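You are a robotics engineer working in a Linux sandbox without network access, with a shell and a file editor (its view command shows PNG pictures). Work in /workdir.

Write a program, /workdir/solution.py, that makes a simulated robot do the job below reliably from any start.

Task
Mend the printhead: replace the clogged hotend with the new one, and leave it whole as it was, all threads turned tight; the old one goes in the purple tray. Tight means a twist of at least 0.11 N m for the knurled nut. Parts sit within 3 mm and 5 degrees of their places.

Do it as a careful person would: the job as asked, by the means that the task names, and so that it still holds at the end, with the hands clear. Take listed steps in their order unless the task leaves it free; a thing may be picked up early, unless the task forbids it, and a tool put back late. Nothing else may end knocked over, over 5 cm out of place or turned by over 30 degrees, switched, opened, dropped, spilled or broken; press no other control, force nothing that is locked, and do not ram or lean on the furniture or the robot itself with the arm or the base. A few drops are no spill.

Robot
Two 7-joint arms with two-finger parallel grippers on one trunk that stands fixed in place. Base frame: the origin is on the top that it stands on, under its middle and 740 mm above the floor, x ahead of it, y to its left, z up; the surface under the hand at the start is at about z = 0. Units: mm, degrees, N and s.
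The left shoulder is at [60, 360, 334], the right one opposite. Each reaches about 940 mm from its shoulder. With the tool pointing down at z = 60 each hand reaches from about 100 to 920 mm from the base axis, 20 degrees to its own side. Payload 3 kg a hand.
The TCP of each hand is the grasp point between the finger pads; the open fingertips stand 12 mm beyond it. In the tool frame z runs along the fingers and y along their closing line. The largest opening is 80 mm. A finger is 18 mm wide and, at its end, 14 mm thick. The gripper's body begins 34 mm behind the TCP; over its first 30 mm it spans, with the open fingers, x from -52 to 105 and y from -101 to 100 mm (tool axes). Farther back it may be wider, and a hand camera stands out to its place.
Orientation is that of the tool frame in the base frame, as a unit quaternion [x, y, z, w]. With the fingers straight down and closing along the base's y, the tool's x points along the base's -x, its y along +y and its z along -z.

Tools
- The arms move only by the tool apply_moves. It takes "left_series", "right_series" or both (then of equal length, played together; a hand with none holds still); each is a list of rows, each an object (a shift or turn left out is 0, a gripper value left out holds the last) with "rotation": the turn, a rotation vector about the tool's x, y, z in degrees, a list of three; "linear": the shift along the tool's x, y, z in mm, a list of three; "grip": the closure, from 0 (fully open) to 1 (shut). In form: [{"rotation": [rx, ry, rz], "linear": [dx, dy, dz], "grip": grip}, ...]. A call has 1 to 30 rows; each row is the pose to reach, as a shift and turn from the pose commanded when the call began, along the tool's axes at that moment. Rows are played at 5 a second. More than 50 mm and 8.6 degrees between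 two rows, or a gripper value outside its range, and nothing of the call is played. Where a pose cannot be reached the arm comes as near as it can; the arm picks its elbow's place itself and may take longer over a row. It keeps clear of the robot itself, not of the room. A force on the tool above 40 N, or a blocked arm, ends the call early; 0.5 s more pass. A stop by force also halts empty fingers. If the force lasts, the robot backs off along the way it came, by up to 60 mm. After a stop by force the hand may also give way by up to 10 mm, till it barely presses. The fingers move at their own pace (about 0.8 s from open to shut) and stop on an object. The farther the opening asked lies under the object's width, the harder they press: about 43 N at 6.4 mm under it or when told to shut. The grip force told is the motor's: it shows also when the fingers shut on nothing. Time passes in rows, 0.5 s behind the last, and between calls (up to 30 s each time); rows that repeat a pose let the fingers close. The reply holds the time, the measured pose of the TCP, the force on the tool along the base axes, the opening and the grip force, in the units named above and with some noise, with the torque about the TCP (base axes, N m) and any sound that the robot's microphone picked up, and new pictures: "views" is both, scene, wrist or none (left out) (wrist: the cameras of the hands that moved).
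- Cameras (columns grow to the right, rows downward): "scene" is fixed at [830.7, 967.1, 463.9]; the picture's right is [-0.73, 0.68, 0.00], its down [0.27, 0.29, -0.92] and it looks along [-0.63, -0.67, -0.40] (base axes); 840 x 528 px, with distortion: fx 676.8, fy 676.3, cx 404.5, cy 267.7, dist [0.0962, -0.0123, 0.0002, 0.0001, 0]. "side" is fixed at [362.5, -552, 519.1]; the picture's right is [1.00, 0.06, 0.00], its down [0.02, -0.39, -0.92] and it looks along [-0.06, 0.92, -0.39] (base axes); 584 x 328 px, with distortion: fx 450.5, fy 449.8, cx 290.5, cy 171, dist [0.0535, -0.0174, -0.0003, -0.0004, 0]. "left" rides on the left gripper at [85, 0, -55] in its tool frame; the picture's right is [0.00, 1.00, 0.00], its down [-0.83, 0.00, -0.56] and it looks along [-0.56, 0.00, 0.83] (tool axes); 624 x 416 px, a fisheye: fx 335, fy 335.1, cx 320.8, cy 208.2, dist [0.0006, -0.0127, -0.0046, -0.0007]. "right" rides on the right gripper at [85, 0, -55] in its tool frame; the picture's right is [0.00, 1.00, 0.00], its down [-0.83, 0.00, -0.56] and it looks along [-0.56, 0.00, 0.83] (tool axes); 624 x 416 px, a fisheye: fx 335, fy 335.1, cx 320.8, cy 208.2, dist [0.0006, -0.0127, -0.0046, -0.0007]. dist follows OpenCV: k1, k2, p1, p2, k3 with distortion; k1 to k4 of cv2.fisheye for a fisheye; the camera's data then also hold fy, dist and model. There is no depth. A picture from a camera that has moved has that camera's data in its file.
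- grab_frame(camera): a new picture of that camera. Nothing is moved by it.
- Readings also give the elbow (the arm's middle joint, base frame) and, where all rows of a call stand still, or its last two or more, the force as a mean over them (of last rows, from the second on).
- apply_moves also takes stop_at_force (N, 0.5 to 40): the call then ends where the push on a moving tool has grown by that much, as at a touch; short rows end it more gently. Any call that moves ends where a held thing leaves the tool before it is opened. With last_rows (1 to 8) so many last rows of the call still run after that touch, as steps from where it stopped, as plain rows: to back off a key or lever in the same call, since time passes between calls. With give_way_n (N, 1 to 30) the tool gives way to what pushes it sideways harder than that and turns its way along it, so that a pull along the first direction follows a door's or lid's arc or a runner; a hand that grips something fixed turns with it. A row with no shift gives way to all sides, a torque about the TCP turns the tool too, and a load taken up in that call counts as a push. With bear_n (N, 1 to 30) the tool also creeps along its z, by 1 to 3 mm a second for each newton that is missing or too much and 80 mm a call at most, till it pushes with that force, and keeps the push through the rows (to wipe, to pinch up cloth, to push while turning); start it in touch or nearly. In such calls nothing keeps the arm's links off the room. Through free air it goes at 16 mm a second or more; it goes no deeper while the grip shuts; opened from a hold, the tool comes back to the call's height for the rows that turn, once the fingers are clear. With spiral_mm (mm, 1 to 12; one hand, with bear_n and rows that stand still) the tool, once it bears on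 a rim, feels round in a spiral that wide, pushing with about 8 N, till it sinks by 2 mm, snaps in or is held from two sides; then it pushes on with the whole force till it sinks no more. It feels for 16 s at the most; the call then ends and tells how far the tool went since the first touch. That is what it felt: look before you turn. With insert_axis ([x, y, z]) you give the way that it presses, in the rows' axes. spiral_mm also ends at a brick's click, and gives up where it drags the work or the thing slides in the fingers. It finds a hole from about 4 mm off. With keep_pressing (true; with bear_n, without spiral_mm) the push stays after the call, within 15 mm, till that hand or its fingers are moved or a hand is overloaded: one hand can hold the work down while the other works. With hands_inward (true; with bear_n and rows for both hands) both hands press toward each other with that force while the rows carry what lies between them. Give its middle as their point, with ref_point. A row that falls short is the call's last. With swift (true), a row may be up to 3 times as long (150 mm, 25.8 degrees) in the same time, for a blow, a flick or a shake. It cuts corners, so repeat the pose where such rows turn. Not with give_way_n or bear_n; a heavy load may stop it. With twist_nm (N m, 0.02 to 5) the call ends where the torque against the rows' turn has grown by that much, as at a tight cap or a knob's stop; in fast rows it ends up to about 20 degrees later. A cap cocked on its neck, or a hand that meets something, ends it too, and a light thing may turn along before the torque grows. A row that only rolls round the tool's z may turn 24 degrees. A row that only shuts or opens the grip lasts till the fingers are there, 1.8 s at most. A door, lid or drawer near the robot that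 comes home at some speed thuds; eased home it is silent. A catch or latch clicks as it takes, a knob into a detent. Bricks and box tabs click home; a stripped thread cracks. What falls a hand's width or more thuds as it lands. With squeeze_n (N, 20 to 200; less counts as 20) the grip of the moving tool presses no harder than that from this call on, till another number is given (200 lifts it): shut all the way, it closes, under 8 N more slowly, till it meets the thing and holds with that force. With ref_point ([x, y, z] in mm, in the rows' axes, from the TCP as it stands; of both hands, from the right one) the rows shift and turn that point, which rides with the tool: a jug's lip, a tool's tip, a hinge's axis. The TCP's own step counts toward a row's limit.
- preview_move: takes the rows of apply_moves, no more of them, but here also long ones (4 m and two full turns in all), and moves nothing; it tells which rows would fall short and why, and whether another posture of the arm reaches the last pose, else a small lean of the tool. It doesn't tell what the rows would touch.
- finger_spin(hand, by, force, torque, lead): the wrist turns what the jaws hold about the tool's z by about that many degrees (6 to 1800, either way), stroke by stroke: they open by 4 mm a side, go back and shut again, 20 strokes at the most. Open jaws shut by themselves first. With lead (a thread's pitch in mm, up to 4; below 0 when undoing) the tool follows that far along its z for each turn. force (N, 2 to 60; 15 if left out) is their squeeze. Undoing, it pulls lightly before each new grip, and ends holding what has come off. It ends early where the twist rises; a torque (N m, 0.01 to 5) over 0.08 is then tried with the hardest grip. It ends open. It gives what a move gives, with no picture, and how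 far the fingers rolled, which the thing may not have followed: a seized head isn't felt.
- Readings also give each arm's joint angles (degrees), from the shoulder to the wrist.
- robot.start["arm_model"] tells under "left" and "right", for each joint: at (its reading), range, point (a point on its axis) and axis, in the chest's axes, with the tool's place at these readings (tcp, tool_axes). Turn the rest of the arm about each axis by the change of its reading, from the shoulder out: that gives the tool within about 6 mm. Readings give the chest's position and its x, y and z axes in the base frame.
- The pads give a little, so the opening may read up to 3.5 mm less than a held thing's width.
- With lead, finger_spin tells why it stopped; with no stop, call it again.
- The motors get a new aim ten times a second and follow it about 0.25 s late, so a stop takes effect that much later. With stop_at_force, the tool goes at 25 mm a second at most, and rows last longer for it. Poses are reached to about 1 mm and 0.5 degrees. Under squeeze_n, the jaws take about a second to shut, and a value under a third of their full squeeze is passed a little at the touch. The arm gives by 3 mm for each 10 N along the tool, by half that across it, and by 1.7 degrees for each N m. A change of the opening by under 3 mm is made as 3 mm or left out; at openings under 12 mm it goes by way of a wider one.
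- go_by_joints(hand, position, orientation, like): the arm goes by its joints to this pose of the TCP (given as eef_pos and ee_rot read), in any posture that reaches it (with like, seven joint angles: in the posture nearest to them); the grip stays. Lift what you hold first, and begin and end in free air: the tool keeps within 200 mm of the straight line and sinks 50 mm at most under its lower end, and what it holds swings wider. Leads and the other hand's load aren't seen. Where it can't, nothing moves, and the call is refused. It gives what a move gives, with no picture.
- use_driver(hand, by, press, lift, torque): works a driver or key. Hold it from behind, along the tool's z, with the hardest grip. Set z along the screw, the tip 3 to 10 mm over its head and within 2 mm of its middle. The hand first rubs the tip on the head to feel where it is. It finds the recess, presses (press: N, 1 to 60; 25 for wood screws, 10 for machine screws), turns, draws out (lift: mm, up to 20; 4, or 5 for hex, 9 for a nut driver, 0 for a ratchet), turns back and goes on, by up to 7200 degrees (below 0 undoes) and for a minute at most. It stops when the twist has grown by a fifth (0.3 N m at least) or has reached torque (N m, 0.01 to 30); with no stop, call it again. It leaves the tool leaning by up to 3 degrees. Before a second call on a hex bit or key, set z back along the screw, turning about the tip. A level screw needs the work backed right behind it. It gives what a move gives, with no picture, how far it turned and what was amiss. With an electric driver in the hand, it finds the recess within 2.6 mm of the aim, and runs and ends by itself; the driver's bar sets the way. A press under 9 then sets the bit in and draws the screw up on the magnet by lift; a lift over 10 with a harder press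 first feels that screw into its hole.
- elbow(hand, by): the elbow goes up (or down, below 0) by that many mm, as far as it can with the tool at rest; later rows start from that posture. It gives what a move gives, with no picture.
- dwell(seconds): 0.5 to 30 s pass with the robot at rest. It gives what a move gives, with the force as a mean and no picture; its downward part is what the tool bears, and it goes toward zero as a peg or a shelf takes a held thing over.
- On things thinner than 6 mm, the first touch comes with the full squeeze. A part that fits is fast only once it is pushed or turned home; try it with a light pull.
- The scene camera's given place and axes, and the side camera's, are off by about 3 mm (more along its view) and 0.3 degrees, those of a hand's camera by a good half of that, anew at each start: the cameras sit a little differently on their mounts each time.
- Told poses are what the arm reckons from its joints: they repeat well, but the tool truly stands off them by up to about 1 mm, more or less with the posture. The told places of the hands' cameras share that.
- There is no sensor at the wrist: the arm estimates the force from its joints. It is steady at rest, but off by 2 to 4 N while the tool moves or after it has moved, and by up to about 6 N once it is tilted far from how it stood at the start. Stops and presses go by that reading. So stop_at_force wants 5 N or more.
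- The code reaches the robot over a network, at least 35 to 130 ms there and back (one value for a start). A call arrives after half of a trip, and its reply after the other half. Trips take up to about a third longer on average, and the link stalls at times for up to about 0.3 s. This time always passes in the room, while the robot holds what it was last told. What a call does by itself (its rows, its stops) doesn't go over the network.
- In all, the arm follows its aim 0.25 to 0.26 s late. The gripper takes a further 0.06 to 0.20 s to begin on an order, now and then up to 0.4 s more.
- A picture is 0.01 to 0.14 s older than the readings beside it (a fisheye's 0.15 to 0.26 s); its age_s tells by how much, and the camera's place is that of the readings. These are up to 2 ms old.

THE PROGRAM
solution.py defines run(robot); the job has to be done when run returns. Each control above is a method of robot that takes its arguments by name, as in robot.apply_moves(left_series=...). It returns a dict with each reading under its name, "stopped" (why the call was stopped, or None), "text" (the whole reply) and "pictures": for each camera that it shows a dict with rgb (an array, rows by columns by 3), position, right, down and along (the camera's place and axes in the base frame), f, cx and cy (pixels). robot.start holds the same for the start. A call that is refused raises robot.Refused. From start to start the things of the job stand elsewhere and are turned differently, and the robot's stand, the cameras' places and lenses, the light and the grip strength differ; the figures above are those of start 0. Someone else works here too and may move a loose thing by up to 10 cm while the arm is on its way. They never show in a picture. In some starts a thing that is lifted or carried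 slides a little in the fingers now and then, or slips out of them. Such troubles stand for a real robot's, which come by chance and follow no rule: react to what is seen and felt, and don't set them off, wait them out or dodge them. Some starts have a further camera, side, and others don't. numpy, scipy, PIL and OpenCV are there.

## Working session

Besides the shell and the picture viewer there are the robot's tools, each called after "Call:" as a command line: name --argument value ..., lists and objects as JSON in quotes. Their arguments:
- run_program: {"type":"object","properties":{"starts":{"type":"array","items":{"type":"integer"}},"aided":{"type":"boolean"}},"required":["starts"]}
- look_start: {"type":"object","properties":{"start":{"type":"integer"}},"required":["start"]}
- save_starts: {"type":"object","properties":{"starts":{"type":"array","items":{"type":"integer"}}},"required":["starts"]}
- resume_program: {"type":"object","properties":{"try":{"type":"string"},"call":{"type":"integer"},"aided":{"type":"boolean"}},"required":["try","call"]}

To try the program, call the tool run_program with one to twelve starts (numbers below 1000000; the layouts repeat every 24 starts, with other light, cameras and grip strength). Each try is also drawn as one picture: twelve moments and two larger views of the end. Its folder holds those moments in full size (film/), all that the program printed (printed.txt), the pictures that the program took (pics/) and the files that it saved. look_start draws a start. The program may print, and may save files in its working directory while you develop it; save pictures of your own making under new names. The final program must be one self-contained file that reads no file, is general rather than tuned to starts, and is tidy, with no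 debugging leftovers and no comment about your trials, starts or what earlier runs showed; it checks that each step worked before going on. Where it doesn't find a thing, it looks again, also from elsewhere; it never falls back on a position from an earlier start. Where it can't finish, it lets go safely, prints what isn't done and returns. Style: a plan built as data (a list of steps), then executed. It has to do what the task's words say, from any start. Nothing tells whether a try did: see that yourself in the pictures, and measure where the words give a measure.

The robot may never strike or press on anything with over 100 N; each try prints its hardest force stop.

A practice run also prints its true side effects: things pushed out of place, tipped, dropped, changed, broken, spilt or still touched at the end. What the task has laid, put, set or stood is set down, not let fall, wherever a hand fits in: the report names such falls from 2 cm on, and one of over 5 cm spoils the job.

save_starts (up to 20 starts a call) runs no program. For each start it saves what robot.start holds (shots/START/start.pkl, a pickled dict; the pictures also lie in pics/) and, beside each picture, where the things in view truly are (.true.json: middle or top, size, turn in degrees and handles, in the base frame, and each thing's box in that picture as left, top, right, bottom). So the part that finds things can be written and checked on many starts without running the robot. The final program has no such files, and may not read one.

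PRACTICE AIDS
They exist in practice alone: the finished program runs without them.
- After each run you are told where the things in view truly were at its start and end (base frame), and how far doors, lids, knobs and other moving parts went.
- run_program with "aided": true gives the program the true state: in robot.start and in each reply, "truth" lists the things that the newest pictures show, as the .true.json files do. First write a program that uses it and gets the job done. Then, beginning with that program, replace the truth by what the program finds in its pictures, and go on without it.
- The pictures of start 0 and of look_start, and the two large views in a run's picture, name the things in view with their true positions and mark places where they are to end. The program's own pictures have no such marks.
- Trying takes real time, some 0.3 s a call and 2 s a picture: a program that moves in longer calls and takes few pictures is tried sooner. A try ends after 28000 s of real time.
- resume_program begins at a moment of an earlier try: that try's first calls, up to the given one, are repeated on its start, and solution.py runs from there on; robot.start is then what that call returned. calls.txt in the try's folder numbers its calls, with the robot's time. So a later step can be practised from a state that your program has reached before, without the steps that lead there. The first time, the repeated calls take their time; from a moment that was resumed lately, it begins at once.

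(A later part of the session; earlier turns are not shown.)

View /tmp/m.png

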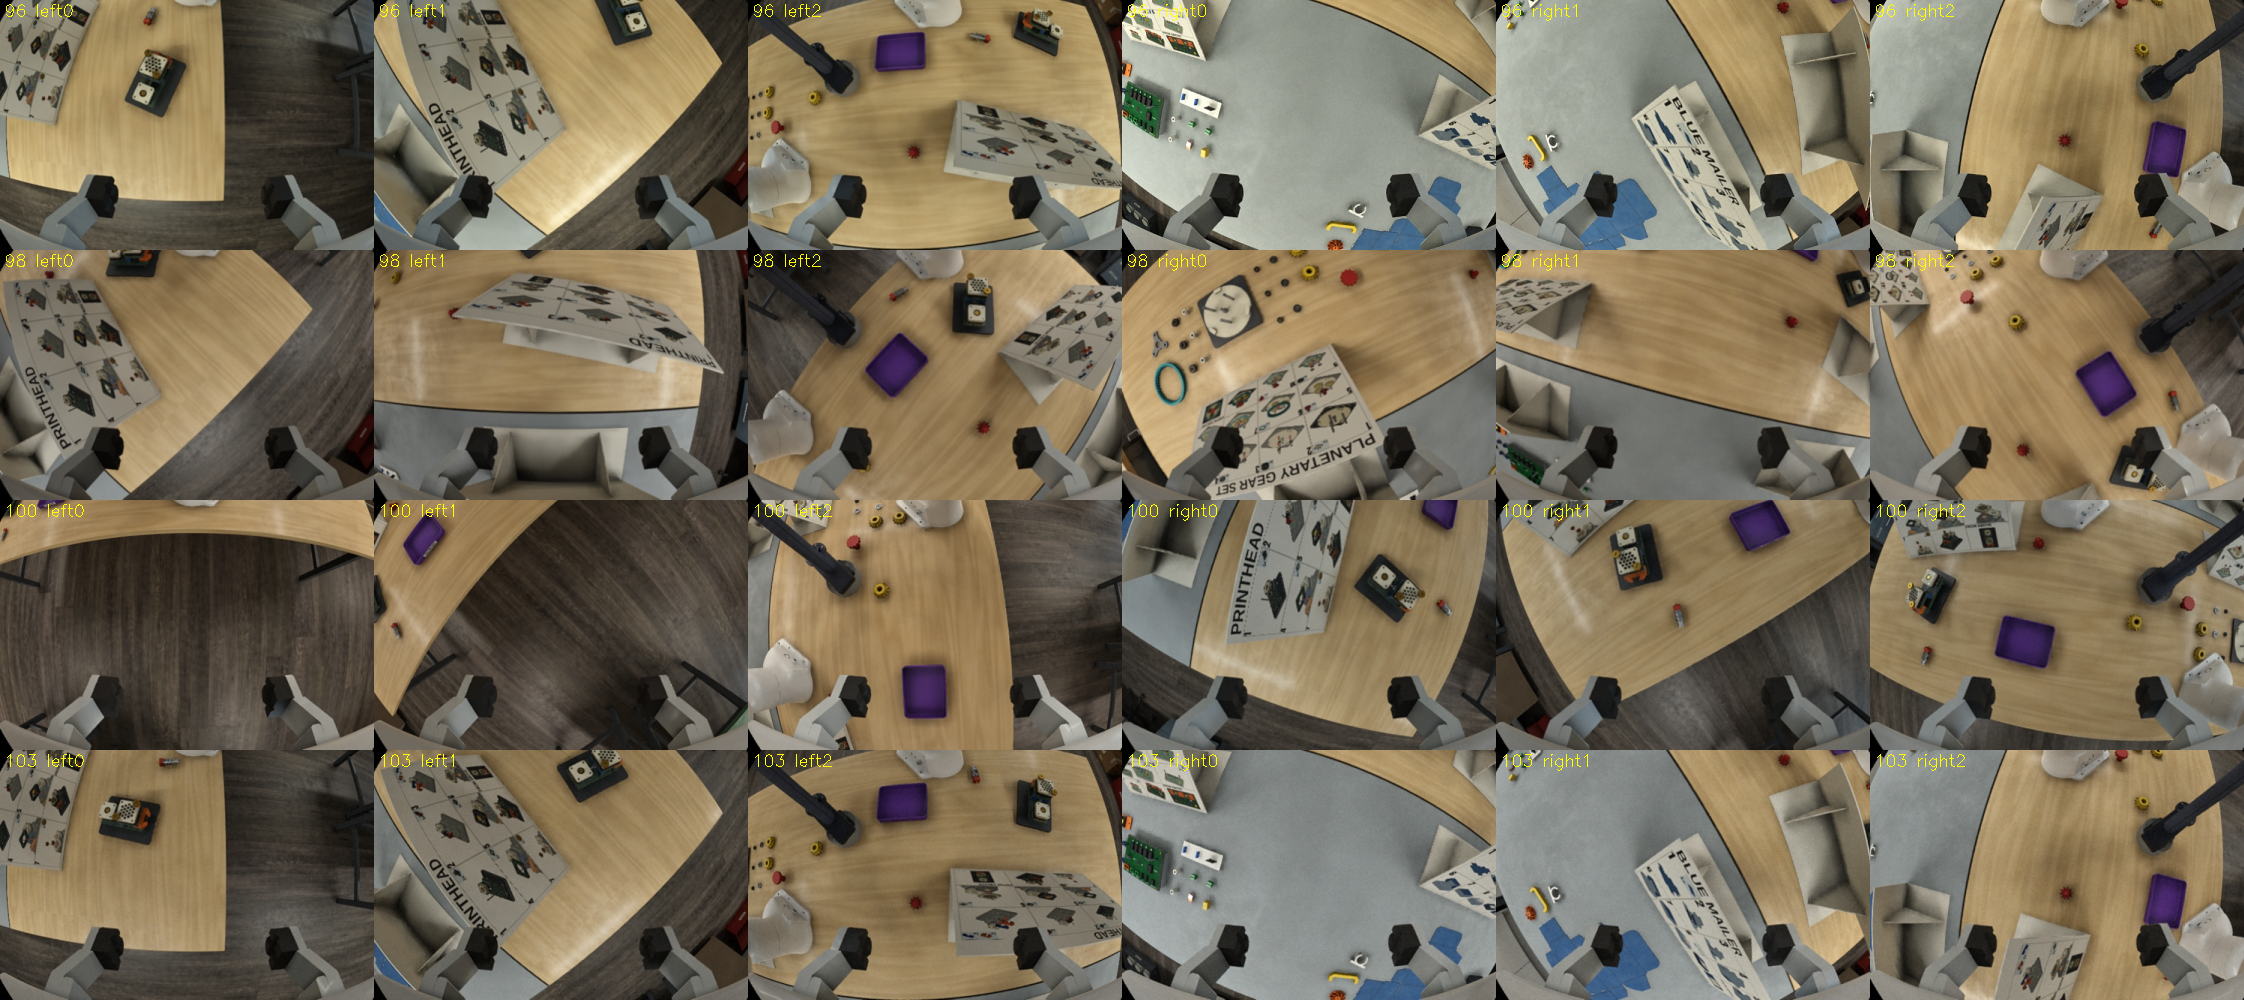

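```bash
cd /workdir; ls; ls dev runs src; cat dev/kin.py; cat dev/base.py
```

```text
__pycache__
dev
pics
runs
shots
solution.py
src
start0
dev:
b1.py
b2.py
b3.py
base.py
cam.py
e1.py
e2.py
e3.py
e4.py
e5.py
e6.py
e7.py
fit0.py
kin.py
lg.py
mont.py
rect.py
shots.py

runs:
003_start0
004_start4
005_start0
005_start1
005_start12
005_start16
005_start18
005_start2
005_start20
005_start3
005_start5
005_start6
005_start7
005_start8
006_start28
006_start4
006_start52
006_start76
007_start28
007_start4
007_start52
007_start76
008_start1
008_start25
008_start49
008_start73
009_start100
009_start101
009_start102
009_start103
009_start104
009_start105
009_start106
009_start107
009_start96
009_start97
009_start98
009_start99

src:
import numpy as np
from scipy.spatial.transform import Rotation as Rot
def rz(a): return Rot.from_euler('z', a, degrees=True).as_matrix()
def ry(a): return Rot.from_euler('y', a, degrees=True).as_matrix()
def rx(a): return Rot.from_euler('x', a, degrees=True).as_matrix()
def down(yaw, tilt=0.0): return rz(yaw) @ np.diag([-1., 1., -1.]) @ ry(tilt)
def unit(v): return v / (np.linalg.norm(v, axis=-1, keepdims=True) + 1e-12)
def dot(a, b): return (a * b).sum(-1)
def angle(a, b, axis): return np.degrees(np.arctan2(dot(np.cross(a, b), axis), dot(a, b)))
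LO = np.array([-164, -99, -164, 6, -164, -33, -209.]); HI = np.array([164, 99, 164, 174, 164, 179, 119.])
def fk(model, q):
    """joint points, axes, tcp, R in base frame"""
    P = np.array(model['point'] + [model['tcp']], float); A = np.array(model['axis'], float); R = np.array(model['tool_axes'], float).T
    for i in range(6, -1, -1):
        T = Rot.from_rotvec(unit(A[i]) * (q[i] - model['at'][i]), degrees=True).as_matrix()
        P[i + 1:] = (P[i + 1:] - P[i]) @ T.T + P[i]; A[i + 1:] = A[i + 1:] @ T.T; R = T @ R
    return P + [0, 0, 334], A, R
def ik(hand, p, R, j7=np.arange(-208., 119, 2)):
    m = np.array([1, -1, 1.]) if hand == 'left' else np.ones(3)
    p = np.asarray(p, float) * m; R = m[:, None] * R * m
    S = np.array([60, -360, 334.]); z = R[:, 2]; up = np.array([0, 0, 1.])
    j7 = np.tile(j7, 4); n = len(j7) // 4
    sw = np.repeat([1, -1, 1, -1], n)[:, None]; ss = np.repeat([1, 1, -1, -1], n)[:, None]
    t = np.radians(j7)[:, None]
    out = -np.cos(t) * R[:, 0] + np.sin(t) * R[:, 1]
    W = p - 207 * z - 88 * out; a6 = np.cross(out, z)
    d = W - S; L = np.linalg.norm(d, axis=1, keepdims=True); d = d / L
    a, b = np.hypot(316, 82.5), np.hypot(384, 82.5)
    with np.errstate(invalid='ignore'):
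        at_w = np.arccos((L * L + b * b - a * a) / (2 * L * b)) + np.arctan2(82.5, 384)
        at_s = np.arccos((L * L + a * a - b * b) / (2 * L * a)) + np.arctan2(82.5, 316)
        e = d - dot(d, a6)[:, None] * a6; c = np.cos(at_w) / np.linalg.norm(e, axis=1, keepdims=True); e = unit(e)
        f = c * e + sw * np.sqrt(1 - c * c) * np.cross(a6, e)
    a4 = unit(np.cross(d, f)); u = np.cos(at_s) * d + np.sin(at_s) * np.cross(d, a4)
    a2 = ss * unit(np.cross(up, u))
    q = np.stack([angle([0, 1., 0], a2, up), angle(up, u, a2), angle(a2, a4, u), np.degrees(at_w + at_s)[:, 0], angle(a4, a6, f), angle(f, z, a6), j7], 1)
    E = S + 316 * u + 82.5 * np.cross(a4, u)
    ok = ((q >= LO) & (q <= HI)).all(1)
    return q[ok], E[ok] * m, W[ok] * m
import numpy as np, cv2, json, pickle, time, os
from scipy.spatial.transform import Rotation as Rot
START = int(os.getcwd().split('start')[-1].split('_')[0]) if 'start' in os.getcwd() else -1
LOG = open('log.txt', 'a')
def log(*a):
    print(*a, file=LOG, flush=True)
def rz(a): return Rot.from_euler('z', a, degrees=True).as_matrix()
def ry(a): return Rot.from_euler('y', a, degrees=True).as_matrix()
def rx(a): return Rot.from_euler('x', a, degrees=True).as_matrix()
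def down(yaw, tilt=0.0):
    """tool pointing down; yaw 0: tool x = -base x. tilt about tool y"""
    return rz(yaw) @ np.diag([-1., 1., -1.]) @ ry(tilt)
def tr(rep, *names):
    return [(x['name'], x.get('centre'), x.get('yaw'), x.get('tilt')) for x in rep.get('truth', []) if x['name'] in names]
OFF = {'head carriage': 24, 'neck clamp': 20, 'cooling duct': -29, 'fan shroud': 0, 'head fan': 0, 'fan grille': 0, 'clogged hotend': -3.5}
def head(rep):
    T = rep['truth']; c = [t for t in T if t['name'] == 'head carriage'][0]
    H = rz(c['yaw']); O = np.array(c['centre']) - H @ [0, OFF['head carriage'], 0]
    os_ = [np.array(t['centre']) - H @ [0, OFF[t['name']], 0] for t in T if t['name'] in OFF]
    os_ = [o for o in os_ if np.hypot(*(o - O)[:2]) < 1.5]
    O = np.mean(os_, 0); O[2] = 0
    return O, H, c['yaw']

class Arm:
    def __init__(s, robot, hand):
        s.r, s.h = robot, hand; s.t = time.time(); s.n = 0
        s.take(robot.start, 'start')
    def take(s, rep, what=''):
        s.rep = rep; s.n += 1
        s.p = np.array(rep[s.h + '_eef_pos'], float)
        s.R = Rot.from_quat(rep[s.h + '_ee_rot']).as_matrix()
        s.F = np.array(rep[s.h + '_contact_force'], float)
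        s.w = rep[s.h + '_grip_width']; s.q = np.array(rep[s.h + '_joint angles'])
        t = time.time()
        extra = [l for l in rep['text'].split('\n') if not l.startswith(('left_', 'right_', 'chest', 'clock', 'left joints', 'right joints'))]
        log('%6.1f %4.0fs %-10s' % (rep['clock'], t - s.t, what), s.p, 'F', s.F, 'M', rep[s.h + '_moment'], 'w', s.w, rep[s.h + '_grip_force'], 'q', s.q.round().astype(int).tolist(), *extra); s.t = t
        return rep
    def rows(s, rows, what='rows', **kw):
        return s.take(s.r.apply_moves(**{s.h + '_series': rows}, **kw), what)
    def go(s, p=None, R=None, grip=None, step=40., hold=0, via=(), what='go', **kw):
        p = s.p if p is None else np.array(p, float); R = s.R if R is None else R
        pts = []; a, A = s.p, s.R
        for b, B in list(via) + [(p, R)]:
            b = np.array(b, float); rv = Rot.from_matrix(A.T @ B).as_rotvec(degrees=True)
            n = max(1, int(np.ceil(max(np.linalg.norm(b - a) / step, np.linalg.norm(rv) / 8.3))))
            pts += [(a + (b - a) * k / n, A @ Rot.from_rotvec(rv * k / n, degrees=True).as_matrix()) for k in range(1, n + 1)]
            a, A = b, B
        pts += [pts[-1]] * hold
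        while pts:
            rows = [{'linear': (s.R.T @ (q - s.p)).tolist(), 'rotation': Rot.from_matrix(s.R.T @ Q).as_rotvec(degrees=True).tolist()} for q, Q in pts[:30]]
            pts = pts[30:]
            if grip is not None:
                for r in rows: r['grip'] = grip
            rep = s.rows(rows, what, **kw)
            if rep['stopped']: break
        log('        err', (s.p - p).round(2), Rot.from_matrix(R.T @ s.R).as_rotvec(degrees=True).round(2))
        return rep
    def width(s, w, **kw):
        return s.rows([{'grip': 1 - w / 80}], 'grip %.0f' % w, **kw)
    def snap(s, name='', cam=None):
        rep = s.r.grab_frame(camera=cam or s.h); pic = rep['pictures'][cam or s.h]
        pickle.dump(dict(pic=pic, p=s.p, R=s.R, w=s.w, q=s.q, truth=rep.get('truth'), name=name), open('shot_%s.pkl' % name, 'wb'))
        log('        snap', name)
        return rep
```

```bash
cd /workdir; cat dev/fit0.py; cat dev/b1.py; cat dev/shots.py dev/cam.py dev/rect.py
```

```text
import numpy as np, cv2
from scipy.spatial.transform import Rotation as Rot
from scipy.ndimage import map_coordinates
def unit(v): return v / (np.linalg.norm(v, axis=-1, keepdims=True) + 1e-12)
def pose(x=0, y=0, z=0, rx=0, ry=0, rz=0):
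    T = np.eye(4); T[:3, 3] = x, y, z; T[:3, :3] = Rot.from_rotvec([rx, ry, rz], degrees=True).as_matrix(); return T
def carry(T, P): return np.asarray(P, float) @ T[:3, :3].T + T[:3, 3]
inv = np.linalg.inv
def seg(a, b, n):
    a, b = np.array(a, float), np.array(b, float); t = ((np.arange(n) + .5) / n)[:, None]
    return np.hstack([a + t * (b - a), np.tile(unit(b - a), (n, 1))])
def ring(x, y, z, r, n):
    t = (np.arange(n) + .5) / n * 2 * np.pi
    return np.stack([x + r * np.cos(t), y + r * np.sin(t), z + 0 * t, -np.sin(t), np.cos(t), 0 * t], 1)
def rect(x, y0, y1, z, trim, nx, ny):
    return np.vstack([seg((-x + trim, y, z), (x - trim, y, z), nx) for y in (y0, y1)] + [seg((s, y0 + trim, z), (s, y1 - trim, z), ny) for s in (-x, x)])
def hidden(P, eye, boxes):
    if not len(boxes): return np.zeros(len(P), bool)
    B = np.array(boxes, float); d = (eye - P)[:, None] + 1e-9
    a, b = (B[:, 0::2] + .3 - P[:, None]) / d, (B[:, 1::2] - .3 - P[:, None]) / d
    return (np.maximum(np.minimum(a, b).max(2), 0) < np.minimum(np.maximum(a, b).min(2), 1)).any(1)
class View:
    def __init__(s, pic, tool, w):
        s.pic = pic; s.tool = tool; s.w = w
        s.told = np.eye(4); s.told[:3, :3] = np.array([pic['right'], pic['down'], pic['along']]).T; s.told[:3, 3] = pic['position']
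        s.img = cv2.GaussianBlur(pic['rgb'].astype(np.float32), (0, 0), .6)
    def project(s, P, mount=np.eye(4)):
        c = carry(inv(s.told @ mount), P); k = s.pic['dist']
        r = np.hypot(c[..., 0], c[..., 1]) + 1e-9; t = np.arctan2(r, c[..., 2]); t2 = t * t
        g = t * (1 + t2 * (k[0] + t2 * (k[1] + t2 * (k[2] + t2 * k[3])))) / r
        return c[..., :2] * g[..., None] * [s.pic['f'], s.pic['fy']] + [s.pic['cx'], s.pic['cy']]
    def visible(s, P, uv):
        h = s.w / 2
        B = [(-11, 11, -h - 17, -h + 1, -8, 14), (-11, 11, h - 1, h + 17, -8, 14), (-13, 13, -h - 30, -h - 3, -40, -8), (-13, 13, h + 3, h + 30, -40, -8), (-30, 23, -104, 104, -100, -32)]
        Ti = inv(s.tool)
        return ~hidden(carry(Ti, P), carry(Ti, s.told[:3, 3]), B) & (uv > 6).all(1) & (uv < np.array(s.img.shape[1::-1]) - 7).all(1)
    def edges(s, uv, n, reach):
        t = np.arange(-reach - 1, reach + 1.01, .5); side = n[:, ::-1] * [1, -1]
        prof = 0
        for o in (-.7, 0, .7):
            q = ((uv + o * side)[:, None] + t[:, None] * n[:, None]).astype(np.float32)
            prof = prof + cv2.remap(s.img, q[..., 0], q[..., 1], cv2.INTER_CUBIC) / 3
        g = np.linalg.norm(prof[:, 2:] - prof[:, :-2], axis=2); t = t[1:-1]
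        peak = (g[:, 1:-1] >= g[:, :-2]) & (g[:, 1:-1] > g[:, 2:])
        sc = peak * g[:, 1:-1] * np.exp(-.5 * (t[1:-1] / (.8 * reach)) ** 2)
        k = sc.argmax(1) + 1; i = np.arange(len(k)); a, b, c = g[i, k - 1], g[i, k], g[i, k + 1]
        off = t[k] + .25 * (a - c) / np.minimum(a - 2 * b + c, -1e-6)
        return np.where(sc.max(1) > 0, off, 0), b * (sc.max(1) > 0)
def solve(views, model, x0, sig, reaches=(6, 4, 3, 2, 2, 1.5, 1.5), verbose=False):
    """model(x, i) -> edges (N,6) in object frame, boxes, T, mount"""
    x = np.array(x0, float); sig = np.array(sig, float)
    def proj(x, i, shift=0):
        E, B, T, M = model(x, i); return views[i].project(carry(T, E[:, :3] + shift * E[:, 3:]), M)
    for reach in reaches:
        A = np.diag(1 / sig ** 2); g = (np.array(x0) - x) / sig ** 2; Js, rs, ws, info = [], [], [], []
        for i, v in enumerate(views):
            E, B, T, M = model(x, i); uv = proj(x, i)
            ok = v.visible(carry(T, E[:, :3]), uv) & ~hidden(E[:, :3], carry(inv(T), v.told[:3, 3]), B)
            n = unit(proj(x, i, .3) - uv)[:, ::-1] * [1, -1]
            off, st = v.edges(uv[ok], n[ok], reach)
            J = np.stack([((proj(x + 1e-3 * np.eye(len(x))[k], i) - uv) * n).sum(1)[ok] / 1e-3 for k in range(len(x))], 1)
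            Js.append(J); rs.append(off); ws.append(np.clip((st - 3) / 10, 0, 1)); info.append((uv[ok], n[ok], off, ws[-1]))
        J, r, w0 = np.vstack(Js), np.hstack(rs), np.hstack(ws); d = np.zeros(len(x))
        for it in range(8):
            w = w0 / (1 + ((r - J @ d) / (reach / 4)) ** 2) ** 2 / .5 ** 2
            Hs = A + J.T @ (J * w[:, None]); d = np.linalg.solve(Hs, g + J.T @ (w * r))
        x += d
    res = r - J @ d
    return x, np.sqrt(np.diag(inv(Hs))), ((np.abs(res) < .6) * (w0 > .2)).mean(), info
def draw(v, inf, box, sc):
    x0, y0, x1, y1 = box
    im = cv2.resize((255 * (v.pic['rgb'][y0:y1, x0:x1] / 255.) ** .65).astype(np.uint8), None, fx=sc, fy=sc, interpolation=cv2.INTER_CUBIC)
    for (u, w), o, ww in zip(inf[0], inf[2], inf[3]):
        cv2.circle(im, (int(((u - x0 + .5) * sc - .5) * 8), int(((w - y0 + .5) * sc - .5) * 8)), 10, (0, 255, 0) if abs(o) < .6 and ww > .2 else (255, 0, 0) if ww > .2 else (0, 0, 255), -1, cv2.LINE_AA, 3)
    return im
def view(s):
    T = np.eye(4); T[:3, :3] = s['R']; T[:3, 3] = s['p']; return View(s['pic'], T, s['w'])
import sys; sys.path.insert(0,'/workdir/dev')
from rect import shot,tpose,sheet
from fit0 import *
np.set_printoptions(precision=2,suppress=True,linewidth=200)
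G=dict(zb=8,bx=58,by0=-54,by1=102,zm=65,ym=66,mx=21,rr=8.5,rb=5.5,zbr=65,sp=15.5,rs=2.5,zs=65.5,hp=8.5,hr=3.2,gx=25,hh=2.2,zg=27,px=29,py0=-32,py1=92,nr=8.7,dx=26,dy0=-14,dy1=-32)
def hexes(g,z):
    out=[]
    for a in range(-2,3):
        for b in range(-2,3):
            if abs(a+b)<=2:
                c=np.array([(a+b/2)*g['hp'],b*g['hp']*.866,z])
                for t in np.radians(np.arange(0,360,60)):
                    out.append([*(c+g['hr']*np.array([np.cos(t),np.sin(t),0])),-np.sin(t),np.cos(t),0])
    return np.array(out)
def head(g,full):
    E=[rect(g['bx'],g['by0'],g['by1'],z,10,14,20) for z in (0,g['zb'])]
    E+=[rect(g['mx'],g['ym']-g['mx'],g['ym']+g['mx'],g['zm'],6,10,10),ring(0,g['ym'],g['zm'],g['rr'],20),ring(0,g['ym'],g['zbr'],g['rb'],14)]
    E+=[ring(a*g['sp'],g['ym']+b*g['sp'],g['zs'],g['rs'],8) for a in(-1,1) for b in(-1,1)]
    E+=[rect(g['px'],g['py0'],g['py1'],g['zg'],6,6,16)]
    B=[(-g['bx'],g['bx'],g['by0'],g['by1'],0,g['zb']),(-g['px'],g['px'],g['py0'],g['py1'],20,g['zg']),(-22,22,g['ym']-22,g['ym']+22,g['zg'],g['zm']),(-26,26,-32,-14,27,45),(-26,26,14,26,27,45),(-11,11,-30,28,34,56)]
    if full:
        E+=[hexes(g,92),rect(g['gx'],-g['gx'],g['gx'],92,4,12,12),ring(20,20,92,g['hh'],8),ring(-20,-20,92,g['hh'],8),ring(-20,20,104,g['nr'],16),ring(20,-20,104,g['nr'],16)]
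        B+=[(-26.5,26.5,-26.5,26.5,45,69),(-25,25,-25,25,69,92),(-29,-11,11,29,92,104),(11,29,-29,-11,92,104),(-26,26,-44,-14,45,59)]
    return np.vstack(E),B
if __name__=='__main__':
  for run in ('006_start4','006_start28','006_start52'):
    names=['h0','h1','h2']+(['hot0','hot1','hot2'] if run!='006_start52' else [])
    S=[shot(run,n) for n in names]; V=[view(s) for s in S]
    T0=[]
    for s in (S[0],S[-1]):
        O,H=tpose(s,'head carriage'); T=np.eye(4); T[:3,:3]=H; T[:3,3]=O; T0.append(T)
    K=[k for k in G if k not in('dx','dy0','dy1')]
    def model(x,i):
        g=dict(G,**dict(zip(K,x[12:]))); k=i//3
        return *head(g,k==0),T0[k]@pose(x[3*k],x[3*k+1],0,0,0,x[3*k+2]),pose(*x[6:12])
    x0=[0]*12+[G[k] for k in K]; sig=[3]*6+[1.5,1.5,2.5,.2,.2,.2]+[3]*len(K)
    x,sd,q,info=solve(V,model,x0,sig)
    print(run,q,x[:6],'mount',x[6:12],sd[6:12]); print({k:round(float(v),2) for k,v in zip(K,x[12:])})
    if run=='006_start4': sheet([draw(v,i,(170,0,540,320),1.7) for v,i in zip(V,info)],names,3)
import sys,pickle,cv2,numpy as np
def shot(run,name): return pickle.load(open(f'/workdir/runs/{run}/shot_{name}.pkl','rb'))
def sheet(ims,names,cols,out='/tmp/m.png'):
    ims=[np.ascontiguousarray(i) for i in ims]
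    for i,n in zip(ims,names): cv2.putText(i,str(n),(4,16),0,0.55,(255,255,0),1)
    h=max(i.shape[0] for i in ims); w=max(i.shape[1] for i in ims)
    W=np.zeros((h*((len(ims)+cols-1)//cols),w*cols,3),np.uint8)
    for k,i in enumerate(ims): W[k//cols*h:k//cols*h+i.shape[0],k%cols*w:k%cols*w+i.shape[1]]=i
    cv2.imwrite(out,W[...,::-1])
def gam(im,g=0.65): return (255*(im/255.)**g).astype(np.uint8)
if __name__=='__main__':
    run,cols,sc,crop=sys.argv[1:5]; x0,y0,x1,y1=map(int,crop.split(','))
    names=sys.argv[5:]
    ims=[cv2.resize(gam(shot(n.split(':')[0] if ':' in n else run,n.split(':')[-1])['pic']['rgb'][y0:y1,x0:x1]),None,fx=float(sc),fy=float(sc),interpolation=cv2.INTER_CUBIC) for n in names]
    sheet(ims,names,int(cols))
import numpy as np, cv2, json, pickle, glob
def load(path):
    d = json.load(open(path.replace('.png', '.json')))
    d['rgb'] = cv2.imread(path)[..., ::-1].copy()
    return d
def project(pic, P):
    A = np.array([pic['right'], pic['down'], pic['along']], float)
    c = (np.asarray(P, float) - np.array(pic['position'])) @ A.T
    x, y, z = c[..., 0], c[..., 1], c[..., 2]; k = pic['dist']
    r = np.hypot(x, y) + 1e-9
    if pic['model'] == 'fisheye':
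        t = np.arctan2(r, z); t2 = t * t
        s = t * (1 + t2 * (k[0] + t2 * (k[1] + t2 * (k[2] + t2 * k[3])))) / r
        u, v = x * s, y * s; ok = t < 1.15
    else:
        zz = np.maximum(z, 1e-6); a, b = x / zz, y / zz; r2 = a * a + b * b
        s = 1 + r2 * (k[0] + r2 * (k[1] + r2 * k[4]))
        u = a * s + 2 * k[2] * a * b + k[3] * (r2 + 2 * a * a); v = b * s + k[2] * (r2 + 2 * b * b) + 2 * k[3] * a * b
        ok = (z > 0) & (r2 < 1.2)
    return np.stack([np.where(ok, u * pic['f'] + pic['cx'], -1e4), np.where(ok, v * pic['fy'] + pic['cy'], -1e4)], -1)
def ortho(pic, x0, x1, y0, y1, res, z=0.):
    X, Y = np.meshgrid(np.arange(x1, x0, -res), np.arange(y1, y0, -res), indexing='ij')
    uv = project(pic, np.stack([X, Y, np.full_like(X, z, dtype=float)], -1)).astype(np.float32)
    return cv2.remap(pic['rgb'], uv[..., 0], uv[..., 1], cv2.INTER_LINEAR)
def truth(s):
    things = {}
    for f in sorted(glob.glob(f'/workdir/shots/{s % 24}/pics/*.true.json')):
        for t in json.load(open(f))['things']:
            things[(t['name'], tuple(t.get('centre', t.get('top', []))))] = t
    return list(things.values())
import sys; sys.path.insert(0,'/workdir/dev')
from shots import *
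from cam import project
from kin import rz
OFF = {'head carriage': 24, 'neck clamp': 20, 'cooling duct': -29, 'fan shroud': 0, 'head fan': 0, 'fan grille': 0, 'clogged hotend': -3.5, 'new hotend': -3.5}
def tpose(s,name):
    c=[t for t in s['truth'] if t['name']==name][0]; H=rz(c['yaw']); O=np.array(c['centre'])-H@[0,OFF.get(name,0),0]; O[2]=0
    return O,H
def rect(pic,O,H,z,x0,x1,y0,y1,sc=10,grid=10,g=.6):
    X,Y=np.meshgrid(np.arange(x0,x1,1/sc),np.arange(y1,y0,-1/sc))
    uv=project(pic,np.stack([X,Y,X*0+z],-1)@H.T+O).astype(np.float32)
    im=gam(cv2.remap(pic['rgb'],uv[...,0],uv[...,1],cv2.INTER_CUBIC),g)
    for x in range(int(np.ceil(x0/grid))*grid,int(x1)+1,grid):
        for y in range(int(np.ceil(y0/grid))*grid,int(y1)+1,grid):
            cv2.drawMarker(im,(int((x-x0)*sc),int((y1-y)*sc)),(255,0,255) if (x,y)!=(0,0) else (255,0,0),cv2.MARKER_CROSS,7,1)
    return im
```

```bash
cd /workdir; cat dev/e7.py; cat shots/0/pics/000_scene.true.json | head -c 5000; echo; ls shots/0/pics; ls runs/009_start97; ls runs/006_start4
```

```text
def joints(a, p, R, like, what='joints'):
    try:
        a.take(a.r.go_by_joints(hand=a.h, position=list(map(float, p)), orientation=Rot.from_matrix(R).as_quat().tolist(), like=list(map(float, like))), what)
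        log('        err', (a.p - p).round(2))
    except a.r.Refused as e:
        log('REFUSED', e); print('refused', what)
def normal(a, p, R):
    Q, E, W = ik(a.h, p, R); return Q[np.argmin(np.abs(Q[:, 4]) + np.abs(Q[:, 2]))]
def run(robot):
    L, Rr = Arm(robot, 'left'), Arm(robot, 'right')
    def view(a, az, r, z, pitch, name=None):
        sg = 1 if a.h == 'left' else -1
        p = np.array([60, 360 * sg, z]) + r * rz(sg * az)[:, 0]; R = down(sg * az, pitch)
        joints(a, p, R, normal(a, p, R), 'view')
        if name:
            a.take(robot.dwell(seconds=.5), 'dwell'); a.snap(a.h + name)
    for a in (L, Rr): a.go([a.p[0], a.p[1], 420], step=50)
    view(L, 45, 470, 430, 35, '0'); view(Rr, 25, 520, 430, 25, '0'); view(Rr, -15, 620, 430, 25, '1'); view(Rr, -55, 450, 430, 40, '2'); view(Rr, 60, 450, 430, 0)
    view(L, 0, 560, 430, 25, '1'); view(L, -50, 450, 430, 40, '2')
    T = robot.start['truth']
    rep = robot.grab_frame(camera='scene')
    if START % 24 in (1, 4, 5, 8, 9, 10):
        O, H, yaw = head(robot.start); a = Rr
        view(L, 90, 450, 430, 0)
        p = O + [0, 0, 330]; R = down(yaw - 90); joints(a, p, R, normal(a, p, R))
        for k, (dy, z, pitch) in enumerate([(0, 150, 0), (0, 128, 0), (90, 128, 0), (180, 128, 0), (-90, 128, 0), (0, 128, 0), (0, 140, 25)]):
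            p = O + [0, 0, z]; R = down(yaw - 90 + dy, pitch); joints(a, p, R, normal(a, p, R)); a.snap('c%d_now' % k)
            a.take(robot.dwell(seconds=.5), 'dwell'); a.snap('c%d' % k)
            if k == 1: a.take(robot.dwell(seconds=2), 'dwell'); a.snap('c%d_late' % k)
        R = down(yaw - 90)
        for k, sw in enumerate((-35, 35)):
            p = O + [0, 0, 128]; Q, E, W = ik(a.h, p, R); q = Q[np.argmin(np.abs(Q[:, 2] - sw) + np.abs(Q[:, 4]) * .1)]
            joints(a, p, R, q); a.take(robot.dwell(seconds=.5), 'dwell'); a.snap('s%d' % k)
    print('done')
{"time_s": 0.0, "things": [{"name": "head carriage", "centre": [350.0, 514.0, 51.0], "size": [116.0, 156.0, 101.0], "yaw": -69.0, "tilt": 0, "foot_top_z": [0.0, 101.0], "box": [364, 354, 507, 455]}, {"name": "new hotend", "centre": [226.0, 354.0, 11.0], "size": [22.0, 63.0, 22.0], "yaw": 117.0, "tilt": 0, "foot_top_z": [0.0, 22.0], "box": [409, 301, 432, 330]}, {"name": "neck clamp", "centre": [346.0, 513.0, 52.0], "size": [52.0, 12.0, 14.0], "yaw": -69.0, "tilt": 0, "foot_top_z": [45.0, 59.0], "box": [418, 355, 465, 377]}, {"name": "cooling duct", "centre": [300.0, 495.0, 52.0], "size": [52.0, 30.0, 14.0], "yaw": -69.0, "tilt": 0, "foot_top_z": [45.0, 59.0], "box": [467, 342, 480, 360]}, {"name": "fan shroud", "centre": [327.0, 505.0, 64.0], "size": [53.0, 53.0, 10.0], "yaw": -69.0, "tilt": 0, "foot_top_z": [59.0, 69.0], "box": [418, 337, 477, 367]}, {"name": "head fan", "centre": [327.0, 505.0, 76.0], "size": [50.0, 50.0, 15.0], "yaw": -69.0, "tilt": 0, "foot_top_z": [69.0, 84.0], "box": [421, 329, 476, 358]}, {"name": "fan grille", "centre": [327.0, 505.0, 88.0], "size": [50.0, 50.0, 8.0], "yaw": -69.0, "tilt": 0, "foot_top_z": [84.0, 92.0], "box": [421, 314, 476, 346]}, {"name": "knurled nut", "centre":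 [339.0, 531.0, 98.0], "size": [18.0, 18.0, 12.0], "yaw": -69.0, "tilt": 0, "foot_top_z": [92.0, 104.0], "box": [451, 324, 467, 340]}, {"name": "knurled nut", "centre": [316.0, 480.0, 98.0], "size": [18.0, 18.0, 12.0], "yaw": -69.0, "tilt": 0, "foot_top_z": [92.0, 104.0], "box": [432, 303, 448, 317]}, {"name": "clogged hotend", "centre": [324.0, 504.0, 45.0], "size": [22.0, 63.0, 22.0], "yaw": -69.0, "tilt": 0, "foot_top_z": [34.0, 56.0]}, {"name": "purple tray", "top": [81.0, 166.0, 4.0], "size": [134.0, 104.0], "yaw": -138.0}, {"name": "leaflet", "centre": [522.0, 178.0, 133.0], "size": [420.0, 193.0, 265.0], "yaw": -151.0, "tilt": 0, "foot_top_z": [0.0, 265.0], "box": [-39, 111, 304, 466]}, {"name": "leaflet", "centre": [793.0, -121.0, 133.0], "size": [420.0, 193.0, 265.0], "yaw": 45.0, "tilt": 0, "foot_top_z": [0.0, 265.0], "box": [-36, 251, -3, 319]}, {"name": "sun gear", "centre": [293.0, -18.0, 19.0], "size": [35.0, 34.0, 38.0], "yaw": -140.0, "tilt": 0, "foot_top_z": [0.0, 38.0]}]}
000_left.json
000_left.png
000_left.true.json
000_right.json
000_right.png
000_right.true.json
000_scene.json
000_scene.png
000_scene.true.json
000_side.json
000_side.png
000_side.true.json
calls.txt
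film
film.png
log.txt
pics
printed.txt
shot_c0.pkl
shot_c0_now.pkl
shot_c1.pkl
shot_c1_late.pkl
shot_c1_now.pkl
shot_c2.pkl
shot_c2_now.pkl
shot_c3.pkl
shot_c3_now.pkl
shot_c4.pkl
shot_c4_now.pkl
shot_c5.pkl
shot_c5_now.pkl
shot_c6.pkl
shot_c6_now.pkl
shot_left0.pkl
shot_left1.pkl
shot_left2.pkl
shot_right0.pkl
shot_right1.pkl
shot_right2.pkl
shot_s0.pkl
shot_s1.pkl
solution.py
calls.txt
film
film.png
log.txt
pics
printed.txt
shot_clamp_grip.pkl
shot_clamp_held.pkl
shot_clamp_lifted.pkl
shot_clamp_parked.pkl
shot_clamp_top.pkl
shot_duct_grip.pkl
shot_duct_held.pkl
shot_duct_lifted.pkl
shot_duct_parked.pkl
shot_duct_top.pkl
shot_duct_top2.pkl
shot_fan_grip.pkl
shot_fan_held.pkl
shot_fan_lifted.pkl
shot_fan_parked.pkl
shot_fan_top.pkl
shot_grille_grip.pkl
shot_grille_held.pkl
shot_grille_lifted.pkl
shot_grille_parked.pkl
shot_grille_top.pkl
shot_h0.pkl
shot_h1.pkl
shot_h2.pkl
shot_hot0.pkl
shot_hot1.pkl
shot_hot2.pkl
shot_nut0_held.pkl
shot_nut0_lifted.pkl
shot_nut0_open.pkl
shot_nut0_parked.pkl
shot_nut0_undone.pkl
shot_nut1_held.pkl
shot_nut1_lifted.pkl
shot_nut1_open.pkl
shot_nut1_parked.pkl
shot_nut1_undone.pkl
shot_probe.pkl
shot_shroud_grip.pkl
shot_shroud_held.pkl
shot_shroud_lifted.pkl
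shot_shroud_parked.pkl
shot_shroud_top.pkl
shot_shroud_top2.pkl
solution.py
```

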